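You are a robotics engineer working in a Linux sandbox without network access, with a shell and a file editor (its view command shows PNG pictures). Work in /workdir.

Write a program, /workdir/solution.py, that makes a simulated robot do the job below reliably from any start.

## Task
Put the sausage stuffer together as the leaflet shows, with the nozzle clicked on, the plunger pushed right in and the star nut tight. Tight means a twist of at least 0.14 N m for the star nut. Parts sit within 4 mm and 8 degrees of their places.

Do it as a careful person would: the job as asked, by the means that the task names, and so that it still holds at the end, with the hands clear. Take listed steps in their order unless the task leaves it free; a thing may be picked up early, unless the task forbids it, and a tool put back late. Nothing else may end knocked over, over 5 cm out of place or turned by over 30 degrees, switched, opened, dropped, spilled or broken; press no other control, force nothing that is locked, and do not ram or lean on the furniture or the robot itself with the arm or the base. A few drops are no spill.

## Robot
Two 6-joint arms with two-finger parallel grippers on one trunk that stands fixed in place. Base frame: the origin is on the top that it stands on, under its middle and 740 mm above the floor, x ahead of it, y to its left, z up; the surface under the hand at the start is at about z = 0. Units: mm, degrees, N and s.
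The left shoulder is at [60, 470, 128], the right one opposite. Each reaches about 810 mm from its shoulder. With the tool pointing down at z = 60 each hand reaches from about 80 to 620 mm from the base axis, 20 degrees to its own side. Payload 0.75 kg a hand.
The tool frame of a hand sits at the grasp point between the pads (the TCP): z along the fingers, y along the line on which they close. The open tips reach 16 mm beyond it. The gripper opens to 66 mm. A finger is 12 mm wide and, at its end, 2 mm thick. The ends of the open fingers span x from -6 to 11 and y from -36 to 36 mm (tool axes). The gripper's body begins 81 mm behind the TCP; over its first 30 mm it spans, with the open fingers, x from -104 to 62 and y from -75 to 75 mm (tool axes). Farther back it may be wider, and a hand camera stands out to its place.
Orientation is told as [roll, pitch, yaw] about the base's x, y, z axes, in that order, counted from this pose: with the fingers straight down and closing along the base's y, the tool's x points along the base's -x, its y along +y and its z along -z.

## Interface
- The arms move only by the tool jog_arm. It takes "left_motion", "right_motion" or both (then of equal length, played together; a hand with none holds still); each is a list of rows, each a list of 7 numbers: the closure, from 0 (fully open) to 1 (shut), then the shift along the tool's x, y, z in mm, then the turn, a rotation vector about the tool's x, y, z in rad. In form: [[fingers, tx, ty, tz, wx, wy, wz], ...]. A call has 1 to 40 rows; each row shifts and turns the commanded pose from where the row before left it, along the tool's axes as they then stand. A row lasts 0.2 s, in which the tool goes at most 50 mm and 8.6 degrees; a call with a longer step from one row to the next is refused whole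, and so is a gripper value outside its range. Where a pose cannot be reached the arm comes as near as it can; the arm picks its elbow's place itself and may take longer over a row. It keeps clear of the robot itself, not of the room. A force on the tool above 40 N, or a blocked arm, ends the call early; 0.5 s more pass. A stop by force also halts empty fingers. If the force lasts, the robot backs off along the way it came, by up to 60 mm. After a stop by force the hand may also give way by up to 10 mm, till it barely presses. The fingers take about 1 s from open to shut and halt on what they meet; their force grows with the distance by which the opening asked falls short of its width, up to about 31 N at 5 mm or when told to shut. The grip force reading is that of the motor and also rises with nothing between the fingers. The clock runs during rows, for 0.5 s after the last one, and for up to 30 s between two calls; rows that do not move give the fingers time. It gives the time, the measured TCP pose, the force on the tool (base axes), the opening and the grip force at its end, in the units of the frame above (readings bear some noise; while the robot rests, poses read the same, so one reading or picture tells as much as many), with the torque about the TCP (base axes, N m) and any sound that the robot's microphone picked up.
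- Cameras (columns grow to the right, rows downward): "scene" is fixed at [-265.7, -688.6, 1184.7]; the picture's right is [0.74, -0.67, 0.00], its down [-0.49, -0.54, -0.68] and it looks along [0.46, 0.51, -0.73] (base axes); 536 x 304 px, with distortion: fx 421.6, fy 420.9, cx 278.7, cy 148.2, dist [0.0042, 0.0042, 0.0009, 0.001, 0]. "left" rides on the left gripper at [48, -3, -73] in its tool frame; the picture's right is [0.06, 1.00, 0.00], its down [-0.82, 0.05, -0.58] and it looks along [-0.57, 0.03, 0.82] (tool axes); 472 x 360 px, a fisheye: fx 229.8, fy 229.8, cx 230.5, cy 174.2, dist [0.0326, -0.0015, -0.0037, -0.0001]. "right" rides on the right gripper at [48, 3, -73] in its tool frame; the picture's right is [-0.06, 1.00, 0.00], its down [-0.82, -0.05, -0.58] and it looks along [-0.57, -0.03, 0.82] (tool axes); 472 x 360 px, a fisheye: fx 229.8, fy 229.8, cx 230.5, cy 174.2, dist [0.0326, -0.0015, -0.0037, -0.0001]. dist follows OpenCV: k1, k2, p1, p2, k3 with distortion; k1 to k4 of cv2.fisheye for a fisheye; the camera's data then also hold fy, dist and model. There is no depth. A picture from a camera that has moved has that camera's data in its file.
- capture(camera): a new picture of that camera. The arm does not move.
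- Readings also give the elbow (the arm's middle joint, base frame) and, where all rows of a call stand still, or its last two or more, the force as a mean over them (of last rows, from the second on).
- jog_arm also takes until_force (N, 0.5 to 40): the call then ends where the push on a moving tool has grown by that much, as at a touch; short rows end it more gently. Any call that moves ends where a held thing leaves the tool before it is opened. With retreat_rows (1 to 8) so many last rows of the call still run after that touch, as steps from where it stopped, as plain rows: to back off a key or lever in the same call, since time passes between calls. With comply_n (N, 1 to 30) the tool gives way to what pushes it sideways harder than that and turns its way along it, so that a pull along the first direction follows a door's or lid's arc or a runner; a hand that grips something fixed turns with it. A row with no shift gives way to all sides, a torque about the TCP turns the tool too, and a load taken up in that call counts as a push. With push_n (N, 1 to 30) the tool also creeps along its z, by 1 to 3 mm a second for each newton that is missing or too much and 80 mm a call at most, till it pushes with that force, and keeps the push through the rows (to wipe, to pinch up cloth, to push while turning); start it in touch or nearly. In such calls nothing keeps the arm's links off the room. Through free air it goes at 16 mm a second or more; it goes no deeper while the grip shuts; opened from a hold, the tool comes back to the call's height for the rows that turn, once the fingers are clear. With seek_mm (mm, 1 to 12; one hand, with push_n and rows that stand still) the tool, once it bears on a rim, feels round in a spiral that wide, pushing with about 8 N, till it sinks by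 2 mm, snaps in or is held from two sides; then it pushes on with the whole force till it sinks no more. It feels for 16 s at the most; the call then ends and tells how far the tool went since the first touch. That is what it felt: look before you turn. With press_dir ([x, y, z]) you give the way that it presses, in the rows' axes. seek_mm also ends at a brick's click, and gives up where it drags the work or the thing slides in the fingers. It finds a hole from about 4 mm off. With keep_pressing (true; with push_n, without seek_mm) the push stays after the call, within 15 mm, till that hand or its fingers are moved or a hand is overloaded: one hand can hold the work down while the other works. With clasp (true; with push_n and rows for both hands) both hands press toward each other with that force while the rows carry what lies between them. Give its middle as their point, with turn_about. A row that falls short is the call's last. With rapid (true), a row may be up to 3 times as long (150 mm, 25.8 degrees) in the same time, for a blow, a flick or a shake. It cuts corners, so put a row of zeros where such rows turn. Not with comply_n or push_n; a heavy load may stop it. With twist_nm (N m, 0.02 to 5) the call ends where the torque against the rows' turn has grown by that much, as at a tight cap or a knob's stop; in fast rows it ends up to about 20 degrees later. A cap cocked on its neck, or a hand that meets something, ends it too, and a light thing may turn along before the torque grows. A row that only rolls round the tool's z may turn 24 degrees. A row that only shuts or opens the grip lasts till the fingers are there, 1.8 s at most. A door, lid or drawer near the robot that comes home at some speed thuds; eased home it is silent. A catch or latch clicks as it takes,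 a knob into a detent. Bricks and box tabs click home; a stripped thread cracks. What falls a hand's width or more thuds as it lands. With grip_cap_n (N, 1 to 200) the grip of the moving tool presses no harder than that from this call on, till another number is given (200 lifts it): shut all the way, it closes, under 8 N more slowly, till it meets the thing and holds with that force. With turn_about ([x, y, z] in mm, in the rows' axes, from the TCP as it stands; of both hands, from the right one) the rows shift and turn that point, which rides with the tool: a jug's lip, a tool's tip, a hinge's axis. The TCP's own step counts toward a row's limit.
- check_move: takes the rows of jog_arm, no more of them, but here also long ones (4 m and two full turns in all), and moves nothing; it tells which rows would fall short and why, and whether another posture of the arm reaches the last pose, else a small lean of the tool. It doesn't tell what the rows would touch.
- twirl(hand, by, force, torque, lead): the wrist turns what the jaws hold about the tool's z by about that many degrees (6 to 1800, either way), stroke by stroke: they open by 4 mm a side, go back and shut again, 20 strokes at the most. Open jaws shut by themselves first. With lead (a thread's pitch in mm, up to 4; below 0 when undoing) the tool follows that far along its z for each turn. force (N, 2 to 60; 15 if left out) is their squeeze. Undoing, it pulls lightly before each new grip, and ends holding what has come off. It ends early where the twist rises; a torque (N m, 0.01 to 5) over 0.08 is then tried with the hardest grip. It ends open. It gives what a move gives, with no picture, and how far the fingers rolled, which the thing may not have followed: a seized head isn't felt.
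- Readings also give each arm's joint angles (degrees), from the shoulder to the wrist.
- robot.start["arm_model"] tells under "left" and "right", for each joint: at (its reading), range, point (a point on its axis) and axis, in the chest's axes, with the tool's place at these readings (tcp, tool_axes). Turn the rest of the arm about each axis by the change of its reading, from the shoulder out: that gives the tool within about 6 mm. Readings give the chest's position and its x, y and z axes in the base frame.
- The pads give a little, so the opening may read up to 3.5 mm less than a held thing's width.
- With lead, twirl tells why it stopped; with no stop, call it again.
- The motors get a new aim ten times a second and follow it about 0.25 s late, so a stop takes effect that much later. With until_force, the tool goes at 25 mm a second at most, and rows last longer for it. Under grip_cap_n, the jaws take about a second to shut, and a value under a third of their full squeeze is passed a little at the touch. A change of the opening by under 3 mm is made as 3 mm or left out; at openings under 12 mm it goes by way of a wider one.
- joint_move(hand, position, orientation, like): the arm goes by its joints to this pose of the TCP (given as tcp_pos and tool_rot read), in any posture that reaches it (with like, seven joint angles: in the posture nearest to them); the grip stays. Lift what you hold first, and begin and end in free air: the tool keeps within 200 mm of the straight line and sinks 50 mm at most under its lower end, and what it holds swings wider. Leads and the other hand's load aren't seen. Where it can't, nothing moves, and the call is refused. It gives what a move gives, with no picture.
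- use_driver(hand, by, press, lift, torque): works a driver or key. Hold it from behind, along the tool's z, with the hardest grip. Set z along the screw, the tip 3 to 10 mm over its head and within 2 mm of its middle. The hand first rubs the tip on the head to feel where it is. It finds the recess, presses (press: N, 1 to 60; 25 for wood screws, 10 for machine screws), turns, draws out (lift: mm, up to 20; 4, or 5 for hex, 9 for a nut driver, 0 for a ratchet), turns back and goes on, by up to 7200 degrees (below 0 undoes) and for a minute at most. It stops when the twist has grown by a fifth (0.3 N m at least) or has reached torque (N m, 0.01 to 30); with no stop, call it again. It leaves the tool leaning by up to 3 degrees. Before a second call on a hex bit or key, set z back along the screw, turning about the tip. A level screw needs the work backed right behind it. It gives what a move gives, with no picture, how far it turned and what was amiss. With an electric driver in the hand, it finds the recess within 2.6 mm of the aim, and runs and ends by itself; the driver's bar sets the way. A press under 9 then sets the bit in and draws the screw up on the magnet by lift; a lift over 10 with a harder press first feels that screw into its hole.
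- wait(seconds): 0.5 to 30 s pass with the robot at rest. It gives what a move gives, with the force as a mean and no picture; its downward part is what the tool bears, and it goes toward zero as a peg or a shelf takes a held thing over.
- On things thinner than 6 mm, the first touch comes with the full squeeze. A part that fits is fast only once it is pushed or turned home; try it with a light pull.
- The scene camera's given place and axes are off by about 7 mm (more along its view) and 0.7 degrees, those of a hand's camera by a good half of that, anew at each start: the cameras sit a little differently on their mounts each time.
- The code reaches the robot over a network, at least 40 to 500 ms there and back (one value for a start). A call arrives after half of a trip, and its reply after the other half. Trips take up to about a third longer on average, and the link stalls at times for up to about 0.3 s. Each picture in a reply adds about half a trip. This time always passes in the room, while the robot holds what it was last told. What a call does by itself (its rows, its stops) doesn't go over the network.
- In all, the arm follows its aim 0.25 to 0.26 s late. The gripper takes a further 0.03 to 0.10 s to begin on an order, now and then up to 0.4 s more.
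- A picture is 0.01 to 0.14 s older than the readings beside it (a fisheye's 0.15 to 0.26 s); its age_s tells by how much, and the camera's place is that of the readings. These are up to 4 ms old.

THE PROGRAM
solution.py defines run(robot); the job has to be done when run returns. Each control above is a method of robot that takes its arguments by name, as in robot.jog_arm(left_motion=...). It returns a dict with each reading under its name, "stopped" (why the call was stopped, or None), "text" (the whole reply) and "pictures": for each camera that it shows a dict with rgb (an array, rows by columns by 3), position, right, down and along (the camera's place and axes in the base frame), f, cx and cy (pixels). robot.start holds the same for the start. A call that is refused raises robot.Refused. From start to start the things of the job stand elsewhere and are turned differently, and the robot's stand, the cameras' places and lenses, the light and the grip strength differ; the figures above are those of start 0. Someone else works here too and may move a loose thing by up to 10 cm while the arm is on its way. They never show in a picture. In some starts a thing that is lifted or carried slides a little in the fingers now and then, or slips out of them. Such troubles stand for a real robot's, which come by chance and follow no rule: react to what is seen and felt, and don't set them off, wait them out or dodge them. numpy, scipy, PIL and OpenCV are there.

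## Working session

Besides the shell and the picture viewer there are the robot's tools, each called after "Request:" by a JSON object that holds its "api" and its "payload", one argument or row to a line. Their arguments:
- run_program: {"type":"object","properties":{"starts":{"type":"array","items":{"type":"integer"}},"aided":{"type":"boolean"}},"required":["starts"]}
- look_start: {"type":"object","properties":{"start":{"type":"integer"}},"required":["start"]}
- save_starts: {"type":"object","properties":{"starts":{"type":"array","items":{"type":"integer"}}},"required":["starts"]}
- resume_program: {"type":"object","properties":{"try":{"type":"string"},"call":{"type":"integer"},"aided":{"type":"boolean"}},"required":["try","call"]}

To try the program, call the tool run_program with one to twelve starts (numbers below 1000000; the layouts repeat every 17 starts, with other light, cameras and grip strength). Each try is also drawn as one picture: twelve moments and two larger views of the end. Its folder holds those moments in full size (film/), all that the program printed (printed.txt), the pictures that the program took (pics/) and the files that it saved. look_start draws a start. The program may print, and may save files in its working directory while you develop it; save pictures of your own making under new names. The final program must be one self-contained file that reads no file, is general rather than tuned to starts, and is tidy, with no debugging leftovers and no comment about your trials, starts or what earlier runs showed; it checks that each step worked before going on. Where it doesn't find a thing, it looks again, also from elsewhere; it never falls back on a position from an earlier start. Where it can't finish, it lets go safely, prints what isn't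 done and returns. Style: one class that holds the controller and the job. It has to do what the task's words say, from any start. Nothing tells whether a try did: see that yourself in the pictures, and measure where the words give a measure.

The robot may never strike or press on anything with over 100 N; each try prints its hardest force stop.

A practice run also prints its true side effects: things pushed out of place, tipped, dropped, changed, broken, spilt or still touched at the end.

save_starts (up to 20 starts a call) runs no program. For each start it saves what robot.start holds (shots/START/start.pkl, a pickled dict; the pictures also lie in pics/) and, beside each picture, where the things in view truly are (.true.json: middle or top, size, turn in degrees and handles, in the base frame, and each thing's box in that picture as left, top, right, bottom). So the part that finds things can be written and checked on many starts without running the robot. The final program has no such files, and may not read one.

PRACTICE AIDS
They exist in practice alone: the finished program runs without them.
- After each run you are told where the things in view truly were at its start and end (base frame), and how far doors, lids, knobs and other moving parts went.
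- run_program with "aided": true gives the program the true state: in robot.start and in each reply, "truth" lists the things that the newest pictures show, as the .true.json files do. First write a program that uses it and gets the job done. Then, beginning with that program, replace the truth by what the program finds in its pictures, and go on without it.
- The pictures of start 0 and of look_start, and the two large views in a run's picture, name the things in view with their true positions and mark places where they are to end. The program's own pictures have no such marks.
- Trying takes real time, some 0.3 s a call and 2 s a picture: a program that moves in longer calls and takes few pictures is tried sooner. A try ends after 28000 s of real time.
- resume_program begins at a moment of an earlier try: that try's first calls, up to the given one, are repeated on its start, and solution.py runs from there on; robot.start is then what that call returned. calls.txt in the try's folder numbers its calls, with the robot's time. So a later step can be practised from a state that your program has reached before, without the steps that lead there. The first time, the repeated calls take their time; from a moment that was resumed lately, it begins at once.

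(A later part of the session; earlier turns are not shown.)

```bash
cd /workdir && cat src/d_arm.py src/e_motion.py
```

```text
# ---------------------------------------------------------------- the arms

SIDE = {"left": 1, "right": -1}
OTHER = {"left": "right", "right": "left"}
SHOULDER = {"left": np.array([60.0, 470, 128]), "right": np.array([60.0, -470, 128])}
LINKS = (((0, 0, 0), Z), ((0, 0, 0), Y), ((60, 0, 300), Y), ((0, 0, 200), Z), ((0, 0, 100), Y), ((0, 0, 199.7), Z))
JOINT_RANGE = np.array([[-60, -60, 22, -120, 12, -165], [79, 66, 143, 120, 122, 165]])
JOINT_PLAY = np.array([0.12, 0.55, 0.28, 0.12, 0.12, 0.12])    # how far friction holds a joint behind its aim
STIFFNESS = np.array([1300, 4500, 4500, 1000, 2700, 170])    # N mm for each degree behind the aim
OPENING = 66.0
SWING = 40.0    # how far the hand turns to either side in a stroke on the nut
ATTEMPTS = 7
TIP = np.array([4.0, 0.0, 16.0])    # the middle of the fingers' ends, in tool axes
# The calibration's numbers: each arm's joint offsets and camera mount, then the base's pose.
UNCALIBRATED = np.diag(np.r_[np.tile(np.r_[np.radians([1.5, 0.7, 0.8, 2.5, 2, 2]) ** 2, np.diag(spread(0.7, 0.35))], 2),
                             np.diag(spread((300, 300, 0.5), (0.1, 0.1, 30)))])
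WOBBLE = spread(0.7, 0.2)    # what the calibration leaves unexplained in a camera's pose
LOOKOUTS = (("right", (220, -90)), ("right", (460, -270)), ("left", (470, 340)), ("left", (230, 400)), ("left", (180, 180)))
HAND_CAMERA = shift(48, 0, -73) @ turn(Y, -35)


def chain(hand, joints):
    """The tool's pose at these joint angles, and the twist (per rad) of each joint."""
    pose, twists = frame(origin=SHOULDER[hand]), []
    for (offset, axis), value in zip(LINKS, joints):
        axis = -SIDE[hand] * axis if axis[2] else axis
        pose = pose @ shift(*offset) @ turn(axis, value)
        axis = pose[:3, :3] @ axis
        twists.append(np.r_[np.cross(pose[:3, 3], axis), axis])
    return pose, np.array(twists).T


def joints_for(hand, pose):
    """The joint angles, elbow up, that bring the tool to this pose or as near as they can."""
    upper, fore, crank = np.hypot(60, 300), 300.0, np.arctan2(60, 300)
    wrist = apply(pose, (0, 0, -199.7)) - SHOULDER[hand]
    bend = np.arccos(np.clip((wrist @ wrist - upper ** 2 - fore ** 2) / (2 * upper * fore), -1, 1))
    lean = np.arctan2(np.hypot(*wrist[:2]), wrist[2]) - np.arctan2(fore * np.sin(bend), upper + fore * np.cos(bend))
    waist = np.arctan2(wrist[1], wrist[0])
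    rest = (turn(Z, np.degrees(waist)) @ turn(Y, np.degrees(lean + bend)))[:3, :3].T @ pose[:3, :3]
    sign = -SIDE[hand]
    return np.degrees([sign * waist, lean - crank, bend + crank, sign * np.arctan2(rest[1, 2], rest[0, 2]),
                       np.arccos(np.clip(rest[2, 2], -1, 1)), sign * np.arctan2(rest[2, 1], -rest[2, 0])])


def raised(hand, pose, height):
    """The pose lifted to at least this height, and drawn in as far as the arm's reach asks for."""
    inward, pose = unit((SHOULDER[hand] - pose[:3, 3]) * (1, 1, 0)), shift(z=max(0, height - pose[2, 3])) @ pose
    for _ in range(40):
        if joints_for(hand, pose)[2] > JOINT_RANGE[0, 2] + 2:
            break
        pose = shift(*5 * inward) @ pose
    return pose


def finger_shapes(tool, width):
    return [(FINGERS[side], tool @ shift(y=side * width / 2)) for side in (1, -1)]


def hand_shapes(tool, width):
    return finger_shapes(tool, width) + [(WRIST, tool)]


def upright(origin, yaw=0.0, lean=0.0):
    """A tool pose with the fingers down, facing `yaw`, and leaning them that way by `lean`."""
    return frame(origin=origin) @ turn(Z, yaw) @ turn(Y, 180 - lean)


def holding(spot, yaw, lean, depth):
    """The tool's pose on a part that it takes at this x, with the fingertips so far below the part's middle."""
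    beyond = (depth - 4.5 * abs(np.sin(np.radians(lean)))) / np.cos(np.radians(lean))
    return upright((spot, 0, 0), yaw, lean) @ shift(-TIP[0], 0, beyond - TIP[2])


def looking_at(target, distance, yaw, slant, roll=0.0):
    """The tool pose whose camera sees the target from that far, `slant` off the vertical."""
    return upright(target, yaw, slant) @ turn(Z, roll) @ shift(z=-distance) @ inv(HAND_CAMERA)


# ---------------------------------------------------------------- the controller and the job

class Setback(Exception):
    """Something went wrong that another attempt may mend."""


class Assembler:
    """Drives both arms, keeps track of the things on the table and does the job."""

    def __init__(self, robot):
        self.robot = robot
        self.reading = robot.start
        self.arms = {hand: Record(closure=0.0, lag=np.zeros(6), offsets=np.zeros(6), seats=[], mount=np.eye(4),
                                  bias=np.eye(4), load=None, grip=None, source=None, touching=False, way_out=None)
                     for hand in SIDE}
        self.sightings = []
        self.doubt = UNCALIBRATED
        self.places = {}
        self.clicked = False
        self.wary = False    # after a setback, things get a closer look
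        self.chance = np.random.default_rng(0)    # varies the viewpoints, so that a second search sees something new
        self.wood = np.zeros(TABLE.shape[:2], np.float32)

    # ------------------------------------------------------------ moving

    def joints(self, hand):
        rotation = Rotation.from_euler("xyz", self.reading[hand + "_tool_rot"], degrees=True).as_matrix()
        return joints_for(hand, frame(rotation, self.reading[hand + "_tcp_pos"]) @ turn(Y, 180))

    def tool(self, hand):
        """Where the tool truly is, as far as the calibration knows."""
        arm = self.arms[hand]
        return arm.bias @ chain(hand, self.joints(hand) + arm.offsets)[0]

    def joints_at(self, hand, pose):
        """What the joints read when the tool truly is at this pose."""
        arm = self.arms[hand]
        return joints_for(hand, inv(arm.bias) @ pose) - arm.offsets

    def strain(self, hand, pose):
        """How ill a tool pose suits the arm: near a joint's limit or full stretch it moves less well."""
        joints = joints_for(hand, pose) - self.arms[hand].offsets
        room = min((joints - JOINT_RANGE[0]).min(), (JOINT_RANGE[1] - joints).min())
        return np.inf if room < 3 else (max(0, 12 - room) / 8) ** 2 + (max(0, 70 - joints[2]) / 22) ** 2

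    def drive(self, hand, aims):
        """Aims the joints at each of these angles in turn, one row each."""
        arm, start = self.arms[hand], self.joints(hand)
        poses = [chain(hand, aim)[0] for aim in (start + arm.lag, *aims)]
        rows = [[arm.closure, *map(float, untwist(inv(first) @ second))] for first, second in zip(poses, poses[1:])]
        for first in range(0, len(rows), 40):
            self.reading = self.robot.jog_arm(**{hand + "_motion": rows[first:first + 40]})
            self.clicked = "heard: snap" in self.reading["text"] or self.clicked and "heard: pop" not in self.reading["text"]
            if self.reading["stopped"]:
                break
        stopped = self.reading["stopped"]
        if "out of reach" in self.reading["text"] and abs(aims[-1] - self.joints(hand)).max() > 4:
            stopped = f"the {hand} arm falls short"
        arm.lag = np.zeros(6) if stopped else aims[-1] - self.joints(hand)
        if stopped:
            raise Setback(stopped)
        if not arm.touching:    # in free air, any lag beyond the play is sag, which stays made up for
            arm.lag = np.clip(arm.lag, -JOINT_PLAY, JOINT_PLAY)

    def glide(self, hand, goal, straight=True, speed=30.0, point=(0, 0, 0)):
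        """One eased move at up to `speed` mm a row, with the friction taken up; a point of the tool goes straight."""
        arm, here, pivot = self.arms[hand], self.tool(hand), shift(*point)
        start, end = self.joints(hand), self.joints_at(hand, goal)

        def path(shares):
            if straight:
                return np.array([self.joints_at(hand, between(here @ pivot, goal @ pivot, share) @ inv(pivot)) for share in shares])
            return start + np.outer(shares, end - start)

        poses = [chain(hand, joints)[0] for joints in path(np.linspace(0, 1, 7))]
        steps = np.array([untwist(inv(first) @ second) for first, second in zip(poses, poses[1:])])
        rows = 9.5 * max(np.linalg.norm(steps[:, :3], axis=1).max() / speed,
                         np.linalg.norm(steps[:, 3:], axis=1).max() / np.radians(min(7.0, speed / 3)))
        aims = path(0.5 - 0.5 * np.cos(np.linspace(0, np.pi, int(rows) + 2)))
        lag, lags = arm.lag, []
        for step in np.diff(aims, axis=0):
            wanted = np.where(abs(step) > 0.03, np.sign(step) * JOINT_PLAY, np.clip(lag, -JOINT_PLAY, JOINT_PLAY))
            lag = lag + np.clip(wanted - lag, -1.5, 1.5)
            lags.append(lag)
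        self.drive(hand, aims[1:] + lags)

    def settle(self, hand, goal, point=(0, 0, 0), within=(1.0, 1.0), tries=10, spare=0.6):
        """Nudges the joints till a point of the tool is at its goal, within so many mm level and in height.

        The shoulder, which sticks the most, is left alone unless it is off by over `spare` degrees.
        """
        arm = self.arms[hand]
        for _ in range(tries):
            here, joints = self.tool(hand), self.joints(hand)
            miss = apply(goal, point) - apply(here, point)
            twisted = untwist(goal @ inv(here))[3:]
            if np.hypot(*miss[:2]) < within[0] and abs(miss[2]) < within[1] and np.degrees(np.linalg.norm(twisted)) < 1.2:
                return True
            weights = np.r_[1, 1, within[0] / within[1], 60, 60, 60]
            effect = adjoint(shift(*-apply(here, point))) @ chain(hand, joints)[1] * weights[:, None]
            step = np.degrees(np.linalg.lstsq(effect, np.r_[miss, twisted] * weights, rcond=1e-4)[0])
            if abs(step[1]) < spare:
                step = np.degrees(np.linalg.lstsq(effect * [1, 0, 1, 1, 1, 1], np.r_[miss, twisted] * weights, rcond=1e-4)[0])
            step = np.clip(step, -3, 3)
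            lag = np.clip(arm.lag, -JOINT_PLAY, JOINT_PLAY)
            self.drive(hand, [joints + 0.85 * step + np.where(abs(step) > 0.04, 0.4 * lag + 0.6 * np.sign(step) * JOINT_PLAY, lag)])
        return False

    def press(self, hand, pose, point, force):
        """Aims the tool at a pose, and beyond it by as much as makes a point of it push with this force."""
        joints = self.joints_at(hand, pose)
        effect = adjoint(shift(*-apply(pose, point))) @ chain(hand, joints)[1]
        start, end = self.joints(hand) + self.arms[hand].lag, joints + force @ effect[:3] / STIFFNESS
        self.drive(hand, np.linspace(start, end, int(abs(end - start).max() / 0.7) + 3)[1:])

    def sink(self, hand, point, height, limit=6.0, sideways=(0, 0, 0)):
        """Lowers a point of the tool by the shoulder alone, which keeps it on an almost plumb line.

        Tells whether it got down to the height before it bore on something with about `limit` N.
        """
        arm, here = self.arms[hand], self.tool(hand)
        effect = adjoint(shift(*-apply(here, point))) @ chain(hand, self.joints(hand))[1]
        aim = self.joints(hand) + sideways @ effect[:3] / STIFFNESS
        aim[1] = self.joints(hand)[1] + np.clip(arm.lag[1], 0, JOINT_PLAY[1])
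        reach, arm.touching, free_lag = -effect[2, 1], True, JOINT_PLAY[1] + 0.7
        while apply(self.tool(hand), point)[2] > height + 0.3:
            before = self.joints(hand)[1]
            aim[1] += np.degrees(np.clip(apply(self.tool(hand), point)[2] - height, 1.5, 3) / reach)
            self.drive(hand, [aim])
            self.note("  sink", apply(self.tool(hand), point) - apply(here, point), arm.lag[1], self.reading[hand + "_force"])
            if self.joints(hand)[1] > before + 0.1:
                free_lag = min(free_lag, max(arm.lag[1], JOINT_PLAY[1]))
            if arm.lag[1] > free_lag + limit * reach / STIFFNESS[1]:
                return False
        return True

    def clearance(self, hand, pose, width, but=None, floor=REST_HEIGHT):
        """How far the hand at this pose, opened so wide, and its load stay from the floor, the things and the other hand.

        For a grip on the part `but`, neither that part counts nor the other hand, which will have made way.
        """
        arm, other = self.arms[hand], OTHER[hand]
        own = hand_shapes(pose, width) + ([(SHAPES[arm.load], pose @ arm.grip)] if arm.load else [])
        others = [*self.hiders(but), (TRUNK, np.eye(4))]
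        if but is None:
            others += [*self.loads(hand), *self.fingers_of(other), (WRIST, self.tool(other))]
        lowest = min(apply(place, np.concatenate(body.corners))[:, 2].min() for body, place in own)
        return min(lowest - floor, apart(own, others))

    def near(self, hand, pose, mm=8.0):
        step = untwist(inv(self.tool(hand)) @ pose)
        return np.linalg.norm(step[:3]) < mm and np.linalg.norm(step[3:]) < mm / 160

    def cross(self, hand, goal):
        """Goes to a pose in free air, over the top of whatever is in the way."""
        arm = self.arms[hand]
        arm.bias, arm.touching = np.eye(4), False
        here, width, routes = self.tool(hand), self.reading[hand + "_grip_width"], []
        for height in (0, 140, 180, 220, 260, 300):
            ends = [raised(hand, pose, height) for pose in (here, goal)]
            clear = min(self.clearance(hand, chain(hand, joints + arm.offsets)[0], width)
                        for joints in np.linspace(*[self.joints_at(hand, end) for end in ends], 14))
            routes.append((min(clear, 20) - height / 100, ends))
            if clear >= 20:
                break
        self.note("route", hand, [int(route[0]) for route in routes])
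        for stop, straight in zip((*max(routes, key=lambda route: route[0])[1], goal), (True, False, True)):
            if not self.near(hand, stop):
                self.glide(hand, stop, straight, 25.0 if arm.load else 40.0)

    def park(self, hand):
        aside = upright((300, SIDE[hand] * 440, 260))
        if not self.near(hand, aside, 30):
            self.cross(hand, aside)

    def make_way(self, hand):
        """Parks the other hand, unless it is at work with a part."""
        if not self.arms[OTHER[hand]].load:
            self.park(OTHER[hand])

    def travel(self, hand, goal):
        self.make_way(hand)
        self.cross(hand, goal)
```

```bash
cd /workdir && cat src/h_job.py src/f_look.py
```

```text
    # ------------------------------------------------------------ the job

    def seat(self, name):
        """Where a part belongs; the lever's place goes with the plunger's pin."""
        base = self.places["base"]
        if name == "lever":
            return base @ lever_seat(apply(inv(base) @ self.places["plunger"], PIN))
        return base @ SEATS[name]

    def sits(self, name, views, doubt, mm, degrees):
        """Measures a part, and tells whether it sits in its place within so many mm and degrees."""
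        shows = self.measure(name, views, doubt)
        miss = inv(self.seat(name)) @ self.places[name]
        axes = {"barrel": [X], "nozzle": [X], "nut": [Z]}.get(name, [X, Z])
        return shows and np.linalg.norm(miss[:3, 3]) < mm and max(angle(miss[:3, :3] @ axis, axis) for axis in axes) < degrees

    def look_over(self, name, hand):
        """Views of a part's place from two sides."""
        target = self.seat(name)[:3, 3]
        self.park(OTHER[hand])
        return [self.look(hand, target, 230, heading(target - SHOULDER[hand]) + swing, 35) for swing in (-35, 35)]

    def check(self, name, views, doubt, mm=3.0, degrees=4.0):
        """Makes sure that a part sits in its place; in doubt, it is looked at again."""
        if not (self.sits(name, views, doubt, mm, degrees) or self.sits(name, self.look_over(name, views[0].hand), 4 * doubt, mm, degrees)):
            raise Setback(f"the {name} does not sit in its place")

    def fit_barrel(self):
        """Lowers the barrel with the front cradle between its collar and its shoulder."""
        hand, seat = "left", self.seat("barrel")
        arm, neck = self.arms[hand], (-57, 0, 0)
        self.fetch("barrel", hand, [seat, shift(z=60) @ seat])
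        seat = self.seat("barrel")
        self.travel(hand, seat @ shift(5, 0, 72) @ inv(arm.grip))
        self.orient(hand)
        self.bring(hand, seat @ shift(5, 0, 55), within=(1.5, 3))
        self.bring(hand, seat @ shift(2, 0, 31), neck)
        self.orient(hand)
        arm.touching = True
        # The shoulder feels along the cradle till the collar is past its top, then leaves it to clear the slot's floor.
        self.glide(hand, seat @ shift(-2, 0, 30) @ inv(arm.grip), speed=5)
        self.note("down", dd(self.held(hand, seat)), self.reading[hand + "_force"])
        self.sink(hand, apply(arm.grip, neck), seat[2, 3] + 21, 3, -2 * seat[:3, 0])
        self.orient(hand)
        self.note("down", dd(self.held(hand, seat)), self.reading[hand + "_force"])
        if apply(self.held(hand, seat), neck)[2] > 23:
            raise Setback("the barrel's collar rests on the cradle")
        for height in (19.5, 6):
            self.glide(hand, seat @ shift(1.2, 0, height) @ inv(arm.grip), speed=5)
            self.note("down", dd(self.held(hand, seat)), self.reading[hand + "_force"])
        for side in (-1, 1, -1):
            self.sink(hand, arm.grip[:3, 3], seat[2, 3] - 3, 3, 1.5 * side * seat[:3, 0])
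            self.orient(hand)
            self.note("down", dd(self.held(hand, seat)), self.reading[hand + "_force"])
            if apply(self.held(hand, seat), neck)[2] < 2.2:
                self.release(hand)
                return self.check("barrel", self.orient(hand), spread(2, (0.1, 1.5, 1)), degrees=2.0)
        raise Setback("the barrel jams in the cradles")

    def fit_nozzle(self):
        """Pushes the nozzle on the barrel's outlet, harder and harder, till it clicks."""
        hand, seat = "left", self.seat("nozzle")
        arm, mouth = self.arms[hand], (42.5, 0, 0)
        if self.clicked and not arm.load:
            return
        self.fetch("nozzle", hand, [seat, seat @ shift(-30, 0, 30)])
        seat = self.seat("nozzle")
        self.travel(hand, seat @ shift(-45, 0, 25) @ inv(arm.grip))
        self.orient(hand)
        self.bring(hand, seat @ shift(-26, 0, 0), mouth, (1, 1))
        self.orient(hand)
        self.bring(hand, seat @ shift(-19, 0, 0), mouth, (0.9, 0.9))
        arm.way_out, self.clicked = -35 * seat[:3, 0], False
        for depth in (16, 13, 10, 7):
            self.settle(hand, seat @ shift(-depth) @ inv(arm.grip), apply(arm.grip, mouth), (0.8, 0.8), tries=3, spare=np.inf)
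            arm.touching = True
            self.note("enter", depth, dd(self.held(hand, seat)), self.reading[hand + "_force"])
        for force in (7, 11, 15, 18, 21, 24, 27, 30):
            depth, clicked = self.held(hand, seat)[0, 3], self.clicked
            self.press(hand, seat @ shift(min(depth + 2, 0)) @ inv(arm.grip), apply(arm.grip, mouth), force * seat[:3, 0] - force / 10 * Z)
            self.note("push", force, dd(self.held(hand, seat)), self.reading[hand + "_force"])
            along, *aside = apply(self.held(hand, seat), mouth) - mouth
            if clicked or force >= 11 and along < -10 or np.hypot(*aside) > 3.5:
                break
        if not self.clicked:
            raise Setback("the nozzle does not click on")
        self.release(hand)

    def check_nozzle(self):
        seat = self.seat("nozzle")
        view = self.look("left", apply(seat, (45, 0, 0)), 190, heading(seat[:, 0]) + 50, 30)
        self.check("barrel", [view], spread(1.5, (0.1, 0.7, 0.7)), 4.0)
        self.check("nozzle", [view], spread(2.5, (0.1, 1.5, 1.5)), 3.5, 6.0)

    def fit_plunger(self):
        """Lays the plunger's rod in the guide and slides its head into the barrel, watched by the other hand."""
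        hand, watcher, seat = "right", "left", self.seat("plunger")
        arm, head, entry = self.arms[hand], (-108, 0, 0), shift(133, 0, 0.2)
        self.fetch("plunger", hand, [seat @ entry @ shift(z=50), seat @ entry @ shift(-55)])
        self.mark("plungerheld")
        seat = self.seat("plunger")
        entry = seat @ entry
        self.travel(hand, entry @ shift(z=65) @ inv(arm.grip))
        self.orient(hand)
        self.bring(hand, entry @ shift(z=45), within=(1.5, 3))
        self.aim_at(watcher, apply(entry, (-100, 0, 0)), 210, heading(seat[:, 0]) + 70, 45)
        self.orient(hand, watcher)
        self.bring(hand, entry @ shift(z=18), (-68, 0, 0))
        self.sink(hand, apply(arm.grip, (-68, 0, 0)), seat[2, 3] + 4, 3)
        arm.touching = False
        for _ in range(2):
            self.bring(hand, entry @ shift(*head) @ turn(Y, -1.5) @ inv(shift(*head)), head, (1.0, 1.0))
            self.orient(hand, watcher)
        # The head enters with the shoulder at rest, whose friction would make it jump.
        for depth in (2, 5, 8, 11, 14):
            self.settle(hand, entry @ shift(-depth) @ inv(arm.grip), apply(arm.grip, head), (0.8, 0.8), tries=3, spare=np.inf)
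            arm.touching = depth > 4
            self.note("enter", depth, dd(self.held(hand, entry)), apply(self.held(hand, entry), head) - head, self.reading[hand + "_force"])
        for depth in (20, 29, 40):
            arm.way_out = seat[:3, 0] * depth
            self.glide(hand, entry @ shift(-depth) @ inv(arm.grip), speed=5)
            self.note("slide", depth, dd(self.held(hand, entry)), self.reading[hand + "_force"])
            if self.held(hand, entry)[0, 3] > 7 - depth:
                break
        self.orient(hand, watcher)
        self.note("in", dd(self.held(hand, entry)), self.reading[hand + "_force"])
        arm.way_out = -seat[:3, 0] * self.held(hand, entry)[0, 3]
        if self.held(hand, entry)[0, 3] > -28:
            raise Setback("the plunger's head catches on the barrel")
        self.release(hand)

    def push_plunger(self):
        """Pushes the plunger right in, with the fingers against the end of its rod."""
        hand, seat = "right", self.seat("plunger")
        arm, pusher = self.arms[hand], upright((108, 0, -6), 180, 22) @ shift(1.3, 0, -16)
        out = (inv(seat) @ self.places["plunger"])[0, 3]
        self.travel(hand, seat @ shift(out + 15, 0, 45) @ pusher)
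        self.measure("plunger", self.orient(hand), SLIDING)
        out = max((inv(seat) @ self.places["plunger"])[0, 3], 1)
        self.fingers(hand, 6)
        self.glide(hand, seat @ shift(out + 10) @ pusher, speed=12)
        self.settle(hand, seat @ shift(out + 10) @ pusher, TIP, (1.5, 1.5))
        for depth in np.linspace(out, 1, int(out / 25) + 2):
            self.glide(hand, seat @ shift(depth) @ pusher, speed=8)
            self.places["plunger"] = seat @ shift(depth)
            self.note("shove", depth, dd(inv(seat) @ self.tool(hand) @ inv(pusher)), self.reading[hand + "_force"])
        arm.touching = True
        for force in (4, 8):
            self.press(hand, seat @ shift(-1) @ pusher, TIP, -force * seat[:3, 0])
            self.note("shove", force, dd(inv(seat) @ self.tool(hand) @ inv(pusher)), self.reading[hand + "_force"])
        self.press(hand, self.tool(hand), TIP, np.zeros(3))
        arm.touching = False
        self.glide(hand, seat @ shift(15) @ pusher, speed=10)
        self.glide(hand, seat @ shift(15, 0, 45) @ pusher, speed=15)
        self.fingers(hand, OPENING)
        self.check("plunger", self.orient(hand), SLIDING, 3.0, 6.0)

    def onto_stud(self, hand, seat, mouth):
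        """Lines the mouth of the held part's hole up over the stud, by the cameras of both hands, and sinks it on.

        A part that lands on the stud's tip slides outward, so the aim lies a little inward.
        """
        arm, tip = self.arms[hand], apply(self.places["base"], STUD)
        axes = turn(Z, heading(tip - SHOULDER[hand]))[:3, :3]
        for aside in ((-0.6, 0, 0), (-0.6, 0, 0), (-1.8, 0, 0), (-0.6, 1.3, 0), (-0.6, -1.3, 0), (0.7, 0, 0)):
            aim = tip + axes @ aside
            hover = shift(*aim - apply(seat, mouth)) @ seat
            for height, within in ((10, (1, 2)), (4, (0.4, 1.5)), (4, (0.3, 1.5)), (4, (0.3, 1.5))):
                self.bring(hand, shift(z=height) @ hover, mouth, within)
                self.orient(hand, OTHER[hand])
                miss = apply(self.tool(hand) @ arm.grip, mouth) - aim
                self.note("over", miss)
                if np.hypot(*miss[:2]) < 0.7 and 1 < miss[2] < 7:
                    break
            ends = []
            for force in (0, 2.5, -2.5, 0):    # on the stud, it does not yield to a push from either side
                self.sink(hand, apply(arm.grip, mouth), tip[2] - 7, 2, force * axes[:, 1])
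                ends.append(apply(self.tool(hand) @ arm.grip, mouth))
                self.note("wig", force, ends[-1] - tip)
            self.orient(hand, OTHER[hand])
            miss = apply(self.tool(hand) @ arm.grip, mouth) - tip
            self.note("on", miss)
            if miss[2] < -3 and np.hypot(*miss[:2]) < 3 and np.hypot(*(ends[2] - ends[1])[:2]) < 2.5:
                return
            arm.touching = False
            self.glide(hand, shift(z=12) @ self.tool(hand), speed=8)
        raise Setback(f"the {arm.load} does not go on the stud")

    def fit_lever(self):
        """Sinks the lever's hole on the stud, then its slot on the plunger's pin."""
        goals = [shift(z=height) @ self.seat("lever") for height in (0, 50)]
        hand = "right" if any(option.cost < 1.5 for option in self.holds("lever", "right", goals)) else "left"
        arm, watcher, stud = self.arms[hand], OTHER[hand], apply(self.places["base"], STUD)
        if self.wary:    # the pin may have been shifted
            self.measure("plunger", self.look_over("plunger", watcher), SLIDING)
        self.fetch("lever", hand, goals)
        self.mark("leverheld")
        seat = self.seat("lever")
        self.travel(hand, shift(z=65) @ seat @ inv(arm.grip))
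        self.orient(hand)
        self.bring(hand, shift(z=40) @ seat, HOLE, (1.5, 3))
        self.aim_at(watcher, stud, 190, slant=50)
        self.orient(hand, watcher)
        self.onto_stud(hand, seat @ turn(Y, -2), HOLE)
        for force in (0, 2.5, -2.5, 2.5):    # eased from side to side, the slot finds the pin
            if self.held(hand, seat)[2, 3] > 4:
                self.sink(hand, arm.grip[:3, 3], seat[2, 3] + 1, 3, force * seat[:3, 1])
        self.orient(hand, watcher)
        self.note("down", dd(self.held(hand, seat)), self.reading[hand + "_force"])
        if self.held(hand, seat)[2, 3] > 12:
            raise Setback("the lever does not go down on the pin")
        self.release(hand, 34)
        self.check("lever", self.orient(hand, watcher), TIPPING, 14.0, 10.5)

    def check_lever(self):
        """Makes sure that lever and plunger are in place. If the plunger has been drawn out, the lever pushes it back."""
        views = self.look_over("lever", "right")
        home = self.sits("plunger", views, SLIDING, 2.3, 6.0)
        self.check("lever", views, TIPPING, 10.0, 10.5)
        if home:
            return
        plans = [(hand, self.plan_grip("lever", hand, self.holds("lever", hand))) for hand in SIDE]
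        if not any(plan for _, plan in plans):
            raise Setback("the lever is out of reach")
        hand, plan = min(plans, key=lambda entry: entry[1].cost if entry[1] else np.inf)
        self.hover("lever", hand, plan.tool)
        self.grasp("lever", hand, plan.take, PARTS["lever"].gape, PARTS["lever"].width)
        base = self.places["base"]
        self.places.update(plunger=base @ SEATS["plunger"], lever=base @ SEATS["lever"])
        for force in (4, 7):
            self.press(hand, self.places["lever"] @ plan.take, TIP, -force * self.places["lever"][:3, 1])
        self.press(hand, self.tool(hand), TIP, np.zeros(3))
        self.fingers(hand, 34)
        self.withdraw(hand)
        self.check("plunger", self.look_over("lever", "right"), SLIDING, 3.5, 6.0)

    def nut_plan(self):
        """The hand that is nearer to the stud, the nut's seat as it faces that hand, and the ends of a stroke."""
        middle = self.seat("nut")[:3, 3]
        hand = min(SIDE, key=lambda hand: np.linalg.norm(middle - SHOULDER[hand]))
        seat = shift(*middle) @ turn(Z, heading(middle - SHOULDER[hand]))
        return hand, seat, [shift(z=15) @ seat @ turn(Z, side * SWING) for side in (1, -1)]

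    def clear_nut(self):
        """Gets the nut to the side of the hand that is to turn it, before the other parts bar the way."""
        hand, _, ends = self.nut_plan()
        holds = self.holds("nut", hand, ends)
        later = [(SHAPES[name], self.places["base"] @ SEATS[name]) for name in ("nozzle", "plunger", "lever")]
        self.empty_hands()
        for _ in range(4):
            self.find("nut")
            if SIDE[hand] * self.places["nut"][1, 3] > 140 and self.plan_grip("nut", hand, holds, later):
                return
            self.move_aside("nut", hand, holds, later)
        raise Setback("the nut finds no place to wait")

    def start_nut(self):
        """Sinks the nut on the stud and gives it a first turn."""
        hand, seat, ends = self.nut_plan()
        arm, watcher, stud = self.arms[hand], OTHER[hand], apply(self.places["base"], STUD)
        self.fetch("nut", hand, ends)
        self.mark("nutheld")
        seat = seat @ turn(Z, -20 * SIDE[hand])
        self.travel(hand, shift(z=60) @ seat @ inv(arm.grip))
        self.orient(hand)
        self.bring(hand, shift(z=35) @ seat, HUB, (1.5, 3))
        self.aim_at(watcher, stud, 190, heading(-seat[:, 0]) - 35 * SIDE[hand], 60)
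        self.orient(hand, watcher)
        self.onto_stud(hand, seat, HUB)
        self.glide(hand, frame(ends[1][:3, :3], (self.tool(hand) @ arm.grip)[:3, 3]) @ inv(arm.grip), speed=15, point=arm.grip[:3, 3])
        self.release(hand, 44)
        self.check("nut", self.orient(hand, watcher), spread((2, 2, 3), (2, 2, 20)), 11.0, 8.0)

    def tighten_nut(self):
        """Turns the nut down stroke by stroke, till its twist is well beyond what the arm's own friction shows."""
        hand, seat, ends = self.nut_plan()
        arm, hold = self.arms[hand], self.holds("nut", hand, ends)[0].hold

        def tool_at(swing):
            return frame(seat[:3, :3], self.places["nut"][:3, 3]) @ turn(Z, swing) @ hold

        def swing_to(swing):
            self.glide(hand, tool_at(swing), speed=21, point=inv(hold)[:3, 3])
            return self.reading[hand + "_torque"][2]

        self.travel(hand, shift(z=45) @ tool_at(SWING))
        self.spot("nut", hand, spread(3, (0.3, 0.3, 20)))
        swing_to(SWING)
        idle, twists = swing_to(-SWING), [0.0]
        for stroke in range(50):
            self.fingers(hand, 44)
            arm.touching = False
            swing_to(SWING)
            if stroke % 3 == 0:
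                self.spot("nut", hand, spread(1.5, (0.3, 0.3, 20)))
            self.settle(hand, tool_at(SWING), TIP, (1.5, 2), tries=5)
            self.fingers(hand, 0)
            arm.touching = True
            down = self.places["nut"][2, 3] < seat[2, 3] + 2.5
            twists.append(0.0)
            for swing in np.linspace(SWING, -SWING, 9 if down else 2)[1:]:
                twists[-1] = max(twists[-1], swing_to(swing) - idle)
                if twists[-1] > FIRM:
                    break
            self.note("stroke", stroke, twists[-1], idle, self.places["nut"][2, 3] - seat[2, 3], self.reading[hand + "_grip_width"])
            if down and min(twists[-2:]) > TIGHT + 0.06:
                break
        self.fingers(hand, 44)
        self.withdraw(hand)
        if twists[-1] < TIGHT:
            raise Setback("the nut does not come tight")
        self.check("nut", self.orient(hand), spread(2, (1, 1, 20)), 4.0)

    def run(self):
        steps = ((self.find_base, "finding the base"), (self.survey, "finding the parts"),
                 (self.fit_barrel, "seating the barrel"), (self.clear_nut, "moving the nut aside"),
                 (self.fit_nozzle, "clicking the nozzle on"), (self.check_nozzle, "checking the nozzle"),
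                 (self.fit_plunger, "putting the plunger in"), (self.push_plunger, "pushing the plunger right in"),
                 (self.fit_lever, "putting the lever on"), (self.check_lever, "checking lever and plunger"),
                 (self.start_nut, "starting the nut"), (self.tighten_nut, "tightening the nut"),
                 (self.check_nozzle, "checking the nozzle again"), (self.check_lever, "checking lever and plunger again"))
        for index, (step, what) in enumerate(steps):
            if index < getattr(self, "done", 0): continue  # self.note(
            if not self.attempt(step, what):
                print("Not done:", ", ".join(what for _, what in steps[index:]))
                break
            self.done = index + 1  # self.note(
            self.mark(step.__name__ + "2" * (index > 11))
        else:
            print("The stuffer is put together.")
        self.attempt(self.finish, "clearing the hands")

    def attempt(self, step, what):
        """Does a step, again after each setback, and tells whether it worked in the end."""
        for count in range(ATTEMPTS):
            self.wary = count > 0
            try:
                if count:
                    self.recover()
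                if count and count % 2 == 0:    # a fresh grip may do better
                    self.empty_hands()
                step()
                return True
            except (Setback, self.robot.Refused) as setback:
                print(f"Setback while {what}: {setback}")
        return False

    def recover(self):
        """Takes stock of what the hands still hold, and brings them out into free air."""
        for hand, arm in self.arms.items():
            if arm.load and not self.gripping(hand):
                self.places[arm.load], arm.load = self.tool(hand) @ arm.grip, None
            if not arm.load:
                self.fingers(hand, min(max(self.reading[hand + "_grip_width"] + 12, 40), OPENING))
            elif arm.way_out is not None:
                self.glide(hand, shift(*arm.way_out) @ self.tool(hand), speed=5)
            self.withdraw(hand)

    def finish(self):
        """Lays down whatever is still held and parks both hands."""
        if any(arm.load or arm.touching for arm in self.arms.values()):
            self.recover()
            self.empty_hands()
        for hand in SIDE:
            self.park(hand)


def run(robot):
    Assembler(robot).run()

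    # ------------------------------------------------------------ looking

    def hiders(self, but=None):
        """The things that stand in known places, as (shape, pose) pairs."""
        return [(SHAPES[name], pose) for name, pose in self.places.items() if name != but]

    def loads(self, but=None):
        """What the hands hold, as (shape, pose) pairs."""
        return [(SHAPES[arm.load], self.tool(hand) @ arm.grip) for hand, arm in self.arms.items() if arm.load and hand != but]

    def fingers_of(self, hand):
        return finger_shapes(self.tool(hand), self.reading[hand + "_grip_width"])

    def camera_model(self, view):
        """The camera's pose by the calibration, and how the calibration's numbers move it."""
        arm = self.arms[view.hand]
        tool, twists = chain(view.hand, view.joints + arm.offsets)
        seat = twist(np.median(arm.seats, axis=0)) if arm.seats else np.eye(4)
        pose = tool @ inv(seat) @ view.on_hand @ arm.mount
        effect = np.zeros((6, 30))
        first = 0 if view.hand == "left" else 12
        effect[:, first:first + 12] = np.c_[adjoint(inv(pose)) @ twists, np.eye(6)]
        effect[:, 24:] = -adjoint(inv(pose) @ self.places.get("base", np.eye(4)))
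        return pose, effect

    def calibrate(self):
        """Fits the joints' offsets, the cameras' mounts and the base's pose to all sightings of the base."""
        prior = np.linalg.inv(UNCALIBRATED)
        for round_ in range(4):
            base = self.places["base"]
            level = shift(*base[:2, 3], BASE_HEIGHT) @ turn(Z, heading(base[:, 0]))
            state = np.r_[np.concatenate([np.r_[np.radians(arm.offsets), untwist(arm.mount)] for arm in self.arms.values()]),
                          untwist(inv(level) @ base)]
            information, pull = prior.copy(), -prior @ state
            for view in self.sightings:
                pose, effect = self.camera_model(view)
                miss = untwist(inv(pose) @ base @ view.from_base)
                weight = view.certainty / (1 + (round_ > 0) * miss @ view.certainty @ miss / 20)
                information, pull = information + effect.T @ weight @ effect, pull + effect.T @ weight @ miss
            step = np.linalg.solve(information, pull)
            for arm, part in zip(self.arms.values(), step[:24].reshape(2, 12)):
                arm.offsets, arm.mount = arm.offsets + np.degrees(part[:6]), arm.mount @ twist(part[6:])
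            self.places["base"] = base @ twist(step[24:])
        self.doubt = np.linalg.inv(information)

    def snap(self, hand):
        """A picture from a hand at rest, with its camera's pose by the calibration.

        Where the fingertips show in a hand's first pictures tells how its camera is seated.
        """
        arm = self.arms[hand]
        self.reading, arm.bias = self.robot.wait(seconds=0.5), np.eye(4)
        view = make_view(self.robot.capture(camera=hand)["pictures"][hand])
        view.hand, view.joints = hand, self.joints(hand)
        view.on_hand = inv(chain(hand, view.joints)[0]) @ view.read
        if len(arm.seats) < 7 and not arm.load:
            own = Record(**vars(view), pose=view.on_hand, slack=np.zeros((6, 6)))
            found = match(fingertips(self.reading[hand + "_grip_width"]), np.eye(4), [own], [], spread(4, 0.2))
            self.note("fingers", found.support, dd(found.pose))
            arm.seats += [untwist(found.pose)] * int(found.support > 0.7)
        view.pose, effect = self.camera_model(view)
        view.slack = effect @ self.doubt @ effect.T + WOBBLE
        for body, pose in self.fingers_of(hand) + self.fingers_of(OTHER[hand]) + [(GRIPPER_BODY, self.tool(OTHER[hand]))]:
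            view.blocked |= cover(view, body, pose, 4)
        return view

    def sight_base(self, view, learn=True):
        """Corrects a view's pose by the base's edges in it, and tells whether they were found."""
        base, slack = self.places["base"], view.slack
        carry = adjoint(inv(base) @ view.pose)
        view.slack = np.zeros((6, 6))
        found = match(SHAPES["base"], base, [view], self.hiders("base") + self.loads(), carry @ slack @ carry.T * 2)
        view.slack = slack
        self.note('base', view, found)
        if found.support < 0.5 or found.weight < 40:
            return False
        information = carry.T @ found.information @ carry
        view.from_base = inv(found.pose) @ view.pose
        view.certainty = np.linalg.inv(np.eye(6) + information @ WOBBLE) @ information
        view.slack = np.linalg.inv(information + np.linalg.inv(slack)) + spread(0.1, 0.03)
        if learn:
            self.sightings.append(Record(**{key: vars(view)[key] for key in ("hand", "joints", "on_hand", "from_base", "certainty")}))
            self.calibrate()
        view.pose = self.places["base"] @ view.from_base
        return True

    def aim_at(self, hand, target, distance, yaw=None, slant=30.0, roll=0.0):
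        """Goes to the reachable, clear pose that comes nearest to the wanted view of a point."""
        self.make_way(hand)
        target = np.array(target, float)
        yaw = heading(target - SHOULDER[hand]) if yaw is None else yaw
        if self.wary:
            yaw, distance = yaw + self.chance.uniform(-12, 12), distance * self.chance.uniform(0.92, 1.08)
        options = sorted(itertools.product(range(-180, 180, 15), range(0, 71, 10), (1.0, 1.1, 1.2, 1.35, 1.5, 1.8)),
                         key=lambda o: abs(o[0]) / 40 + abs(o[1] - slant) / 20 + (o[2] - 1) * 5)
        wrist = inv(self.tool(OTHER[hand]))
        for swing, lean, farther in options:
            pose = looking_at(target, distance * farther, yaw + swing, lean, roll)
            in_sight = not hidden(WRIST, (wrist @ pose @ HAND_CAMERA)[:3, 3], apply(wrist, [target]), 0.0)[0]
            if self.strain(hand, pose) < 4 and in_sight and self.clearance(hand, pose, OPENING) > 25:
                self.note("aim", swing, lean, distance * farther)
                return self.cross(hand, pose)
        raise Setback("there is no way to look at a place")

    def look(self, hand, *aim, **more):
        """Goes to see a point (as for `aim_at`), and takes a picture."""
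        self.aim_at(hand, *aim, **more)
        view = self.snap(hand)
        if "base" in self.places:
            self.sight_base(view)
        return view

    def find_base(self):
        """Finds the base and the leaflet, and calibrates each arm by looking at the base from many sides."""
        views = []
        for hand in SIDE:
            self.park(hand)
        for hand, spot, yaw in (("left", (430, 60), -25), ("right", (430, 0), 25), ("left", (450, 220), 0), ("right", (450, -160), 0)):
            view = self.look(hand, (*spot, 0), 370, yaw, 30)
            found = search("base", [BASE_HEIGHT], [view], [])
            if found and found.support > 0.6 and found.weight > 100:
                self.places["base"] = found.pose
                view.slack = WOBBLE
                self.sight_base(view)
                break
        else:
            raise Setback("the base was not found")
        for hand in (hand, OTHER[hand]):
            for along, distance, swing, slant, roll in ((0, 330, 0, 40, 0), (40, 280, -45, 30, 0), (70, 240, 40, 35, 15), (90, 220, 0, 15, -20),
                                                        (60, 240, 10, 55, 20), (70, 220, -25, 45, -25), (50, 250, 60, 20, 0)):
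                target = apply(self.places["base"], (-SIDE[hand] * along, -10, 40))
                view = self.look(hand, target, distance, heading(target - SHOULDER[hand]) + SIDE[hand] * (swing + 20), slant, roll)
                views += [view] * (slant >= 40)    # these show the leaflet
        for pose, _ in candidates(views, "leaflet", 0, self.hiders(), 1):
            self.places["leaflet"] = pose
```

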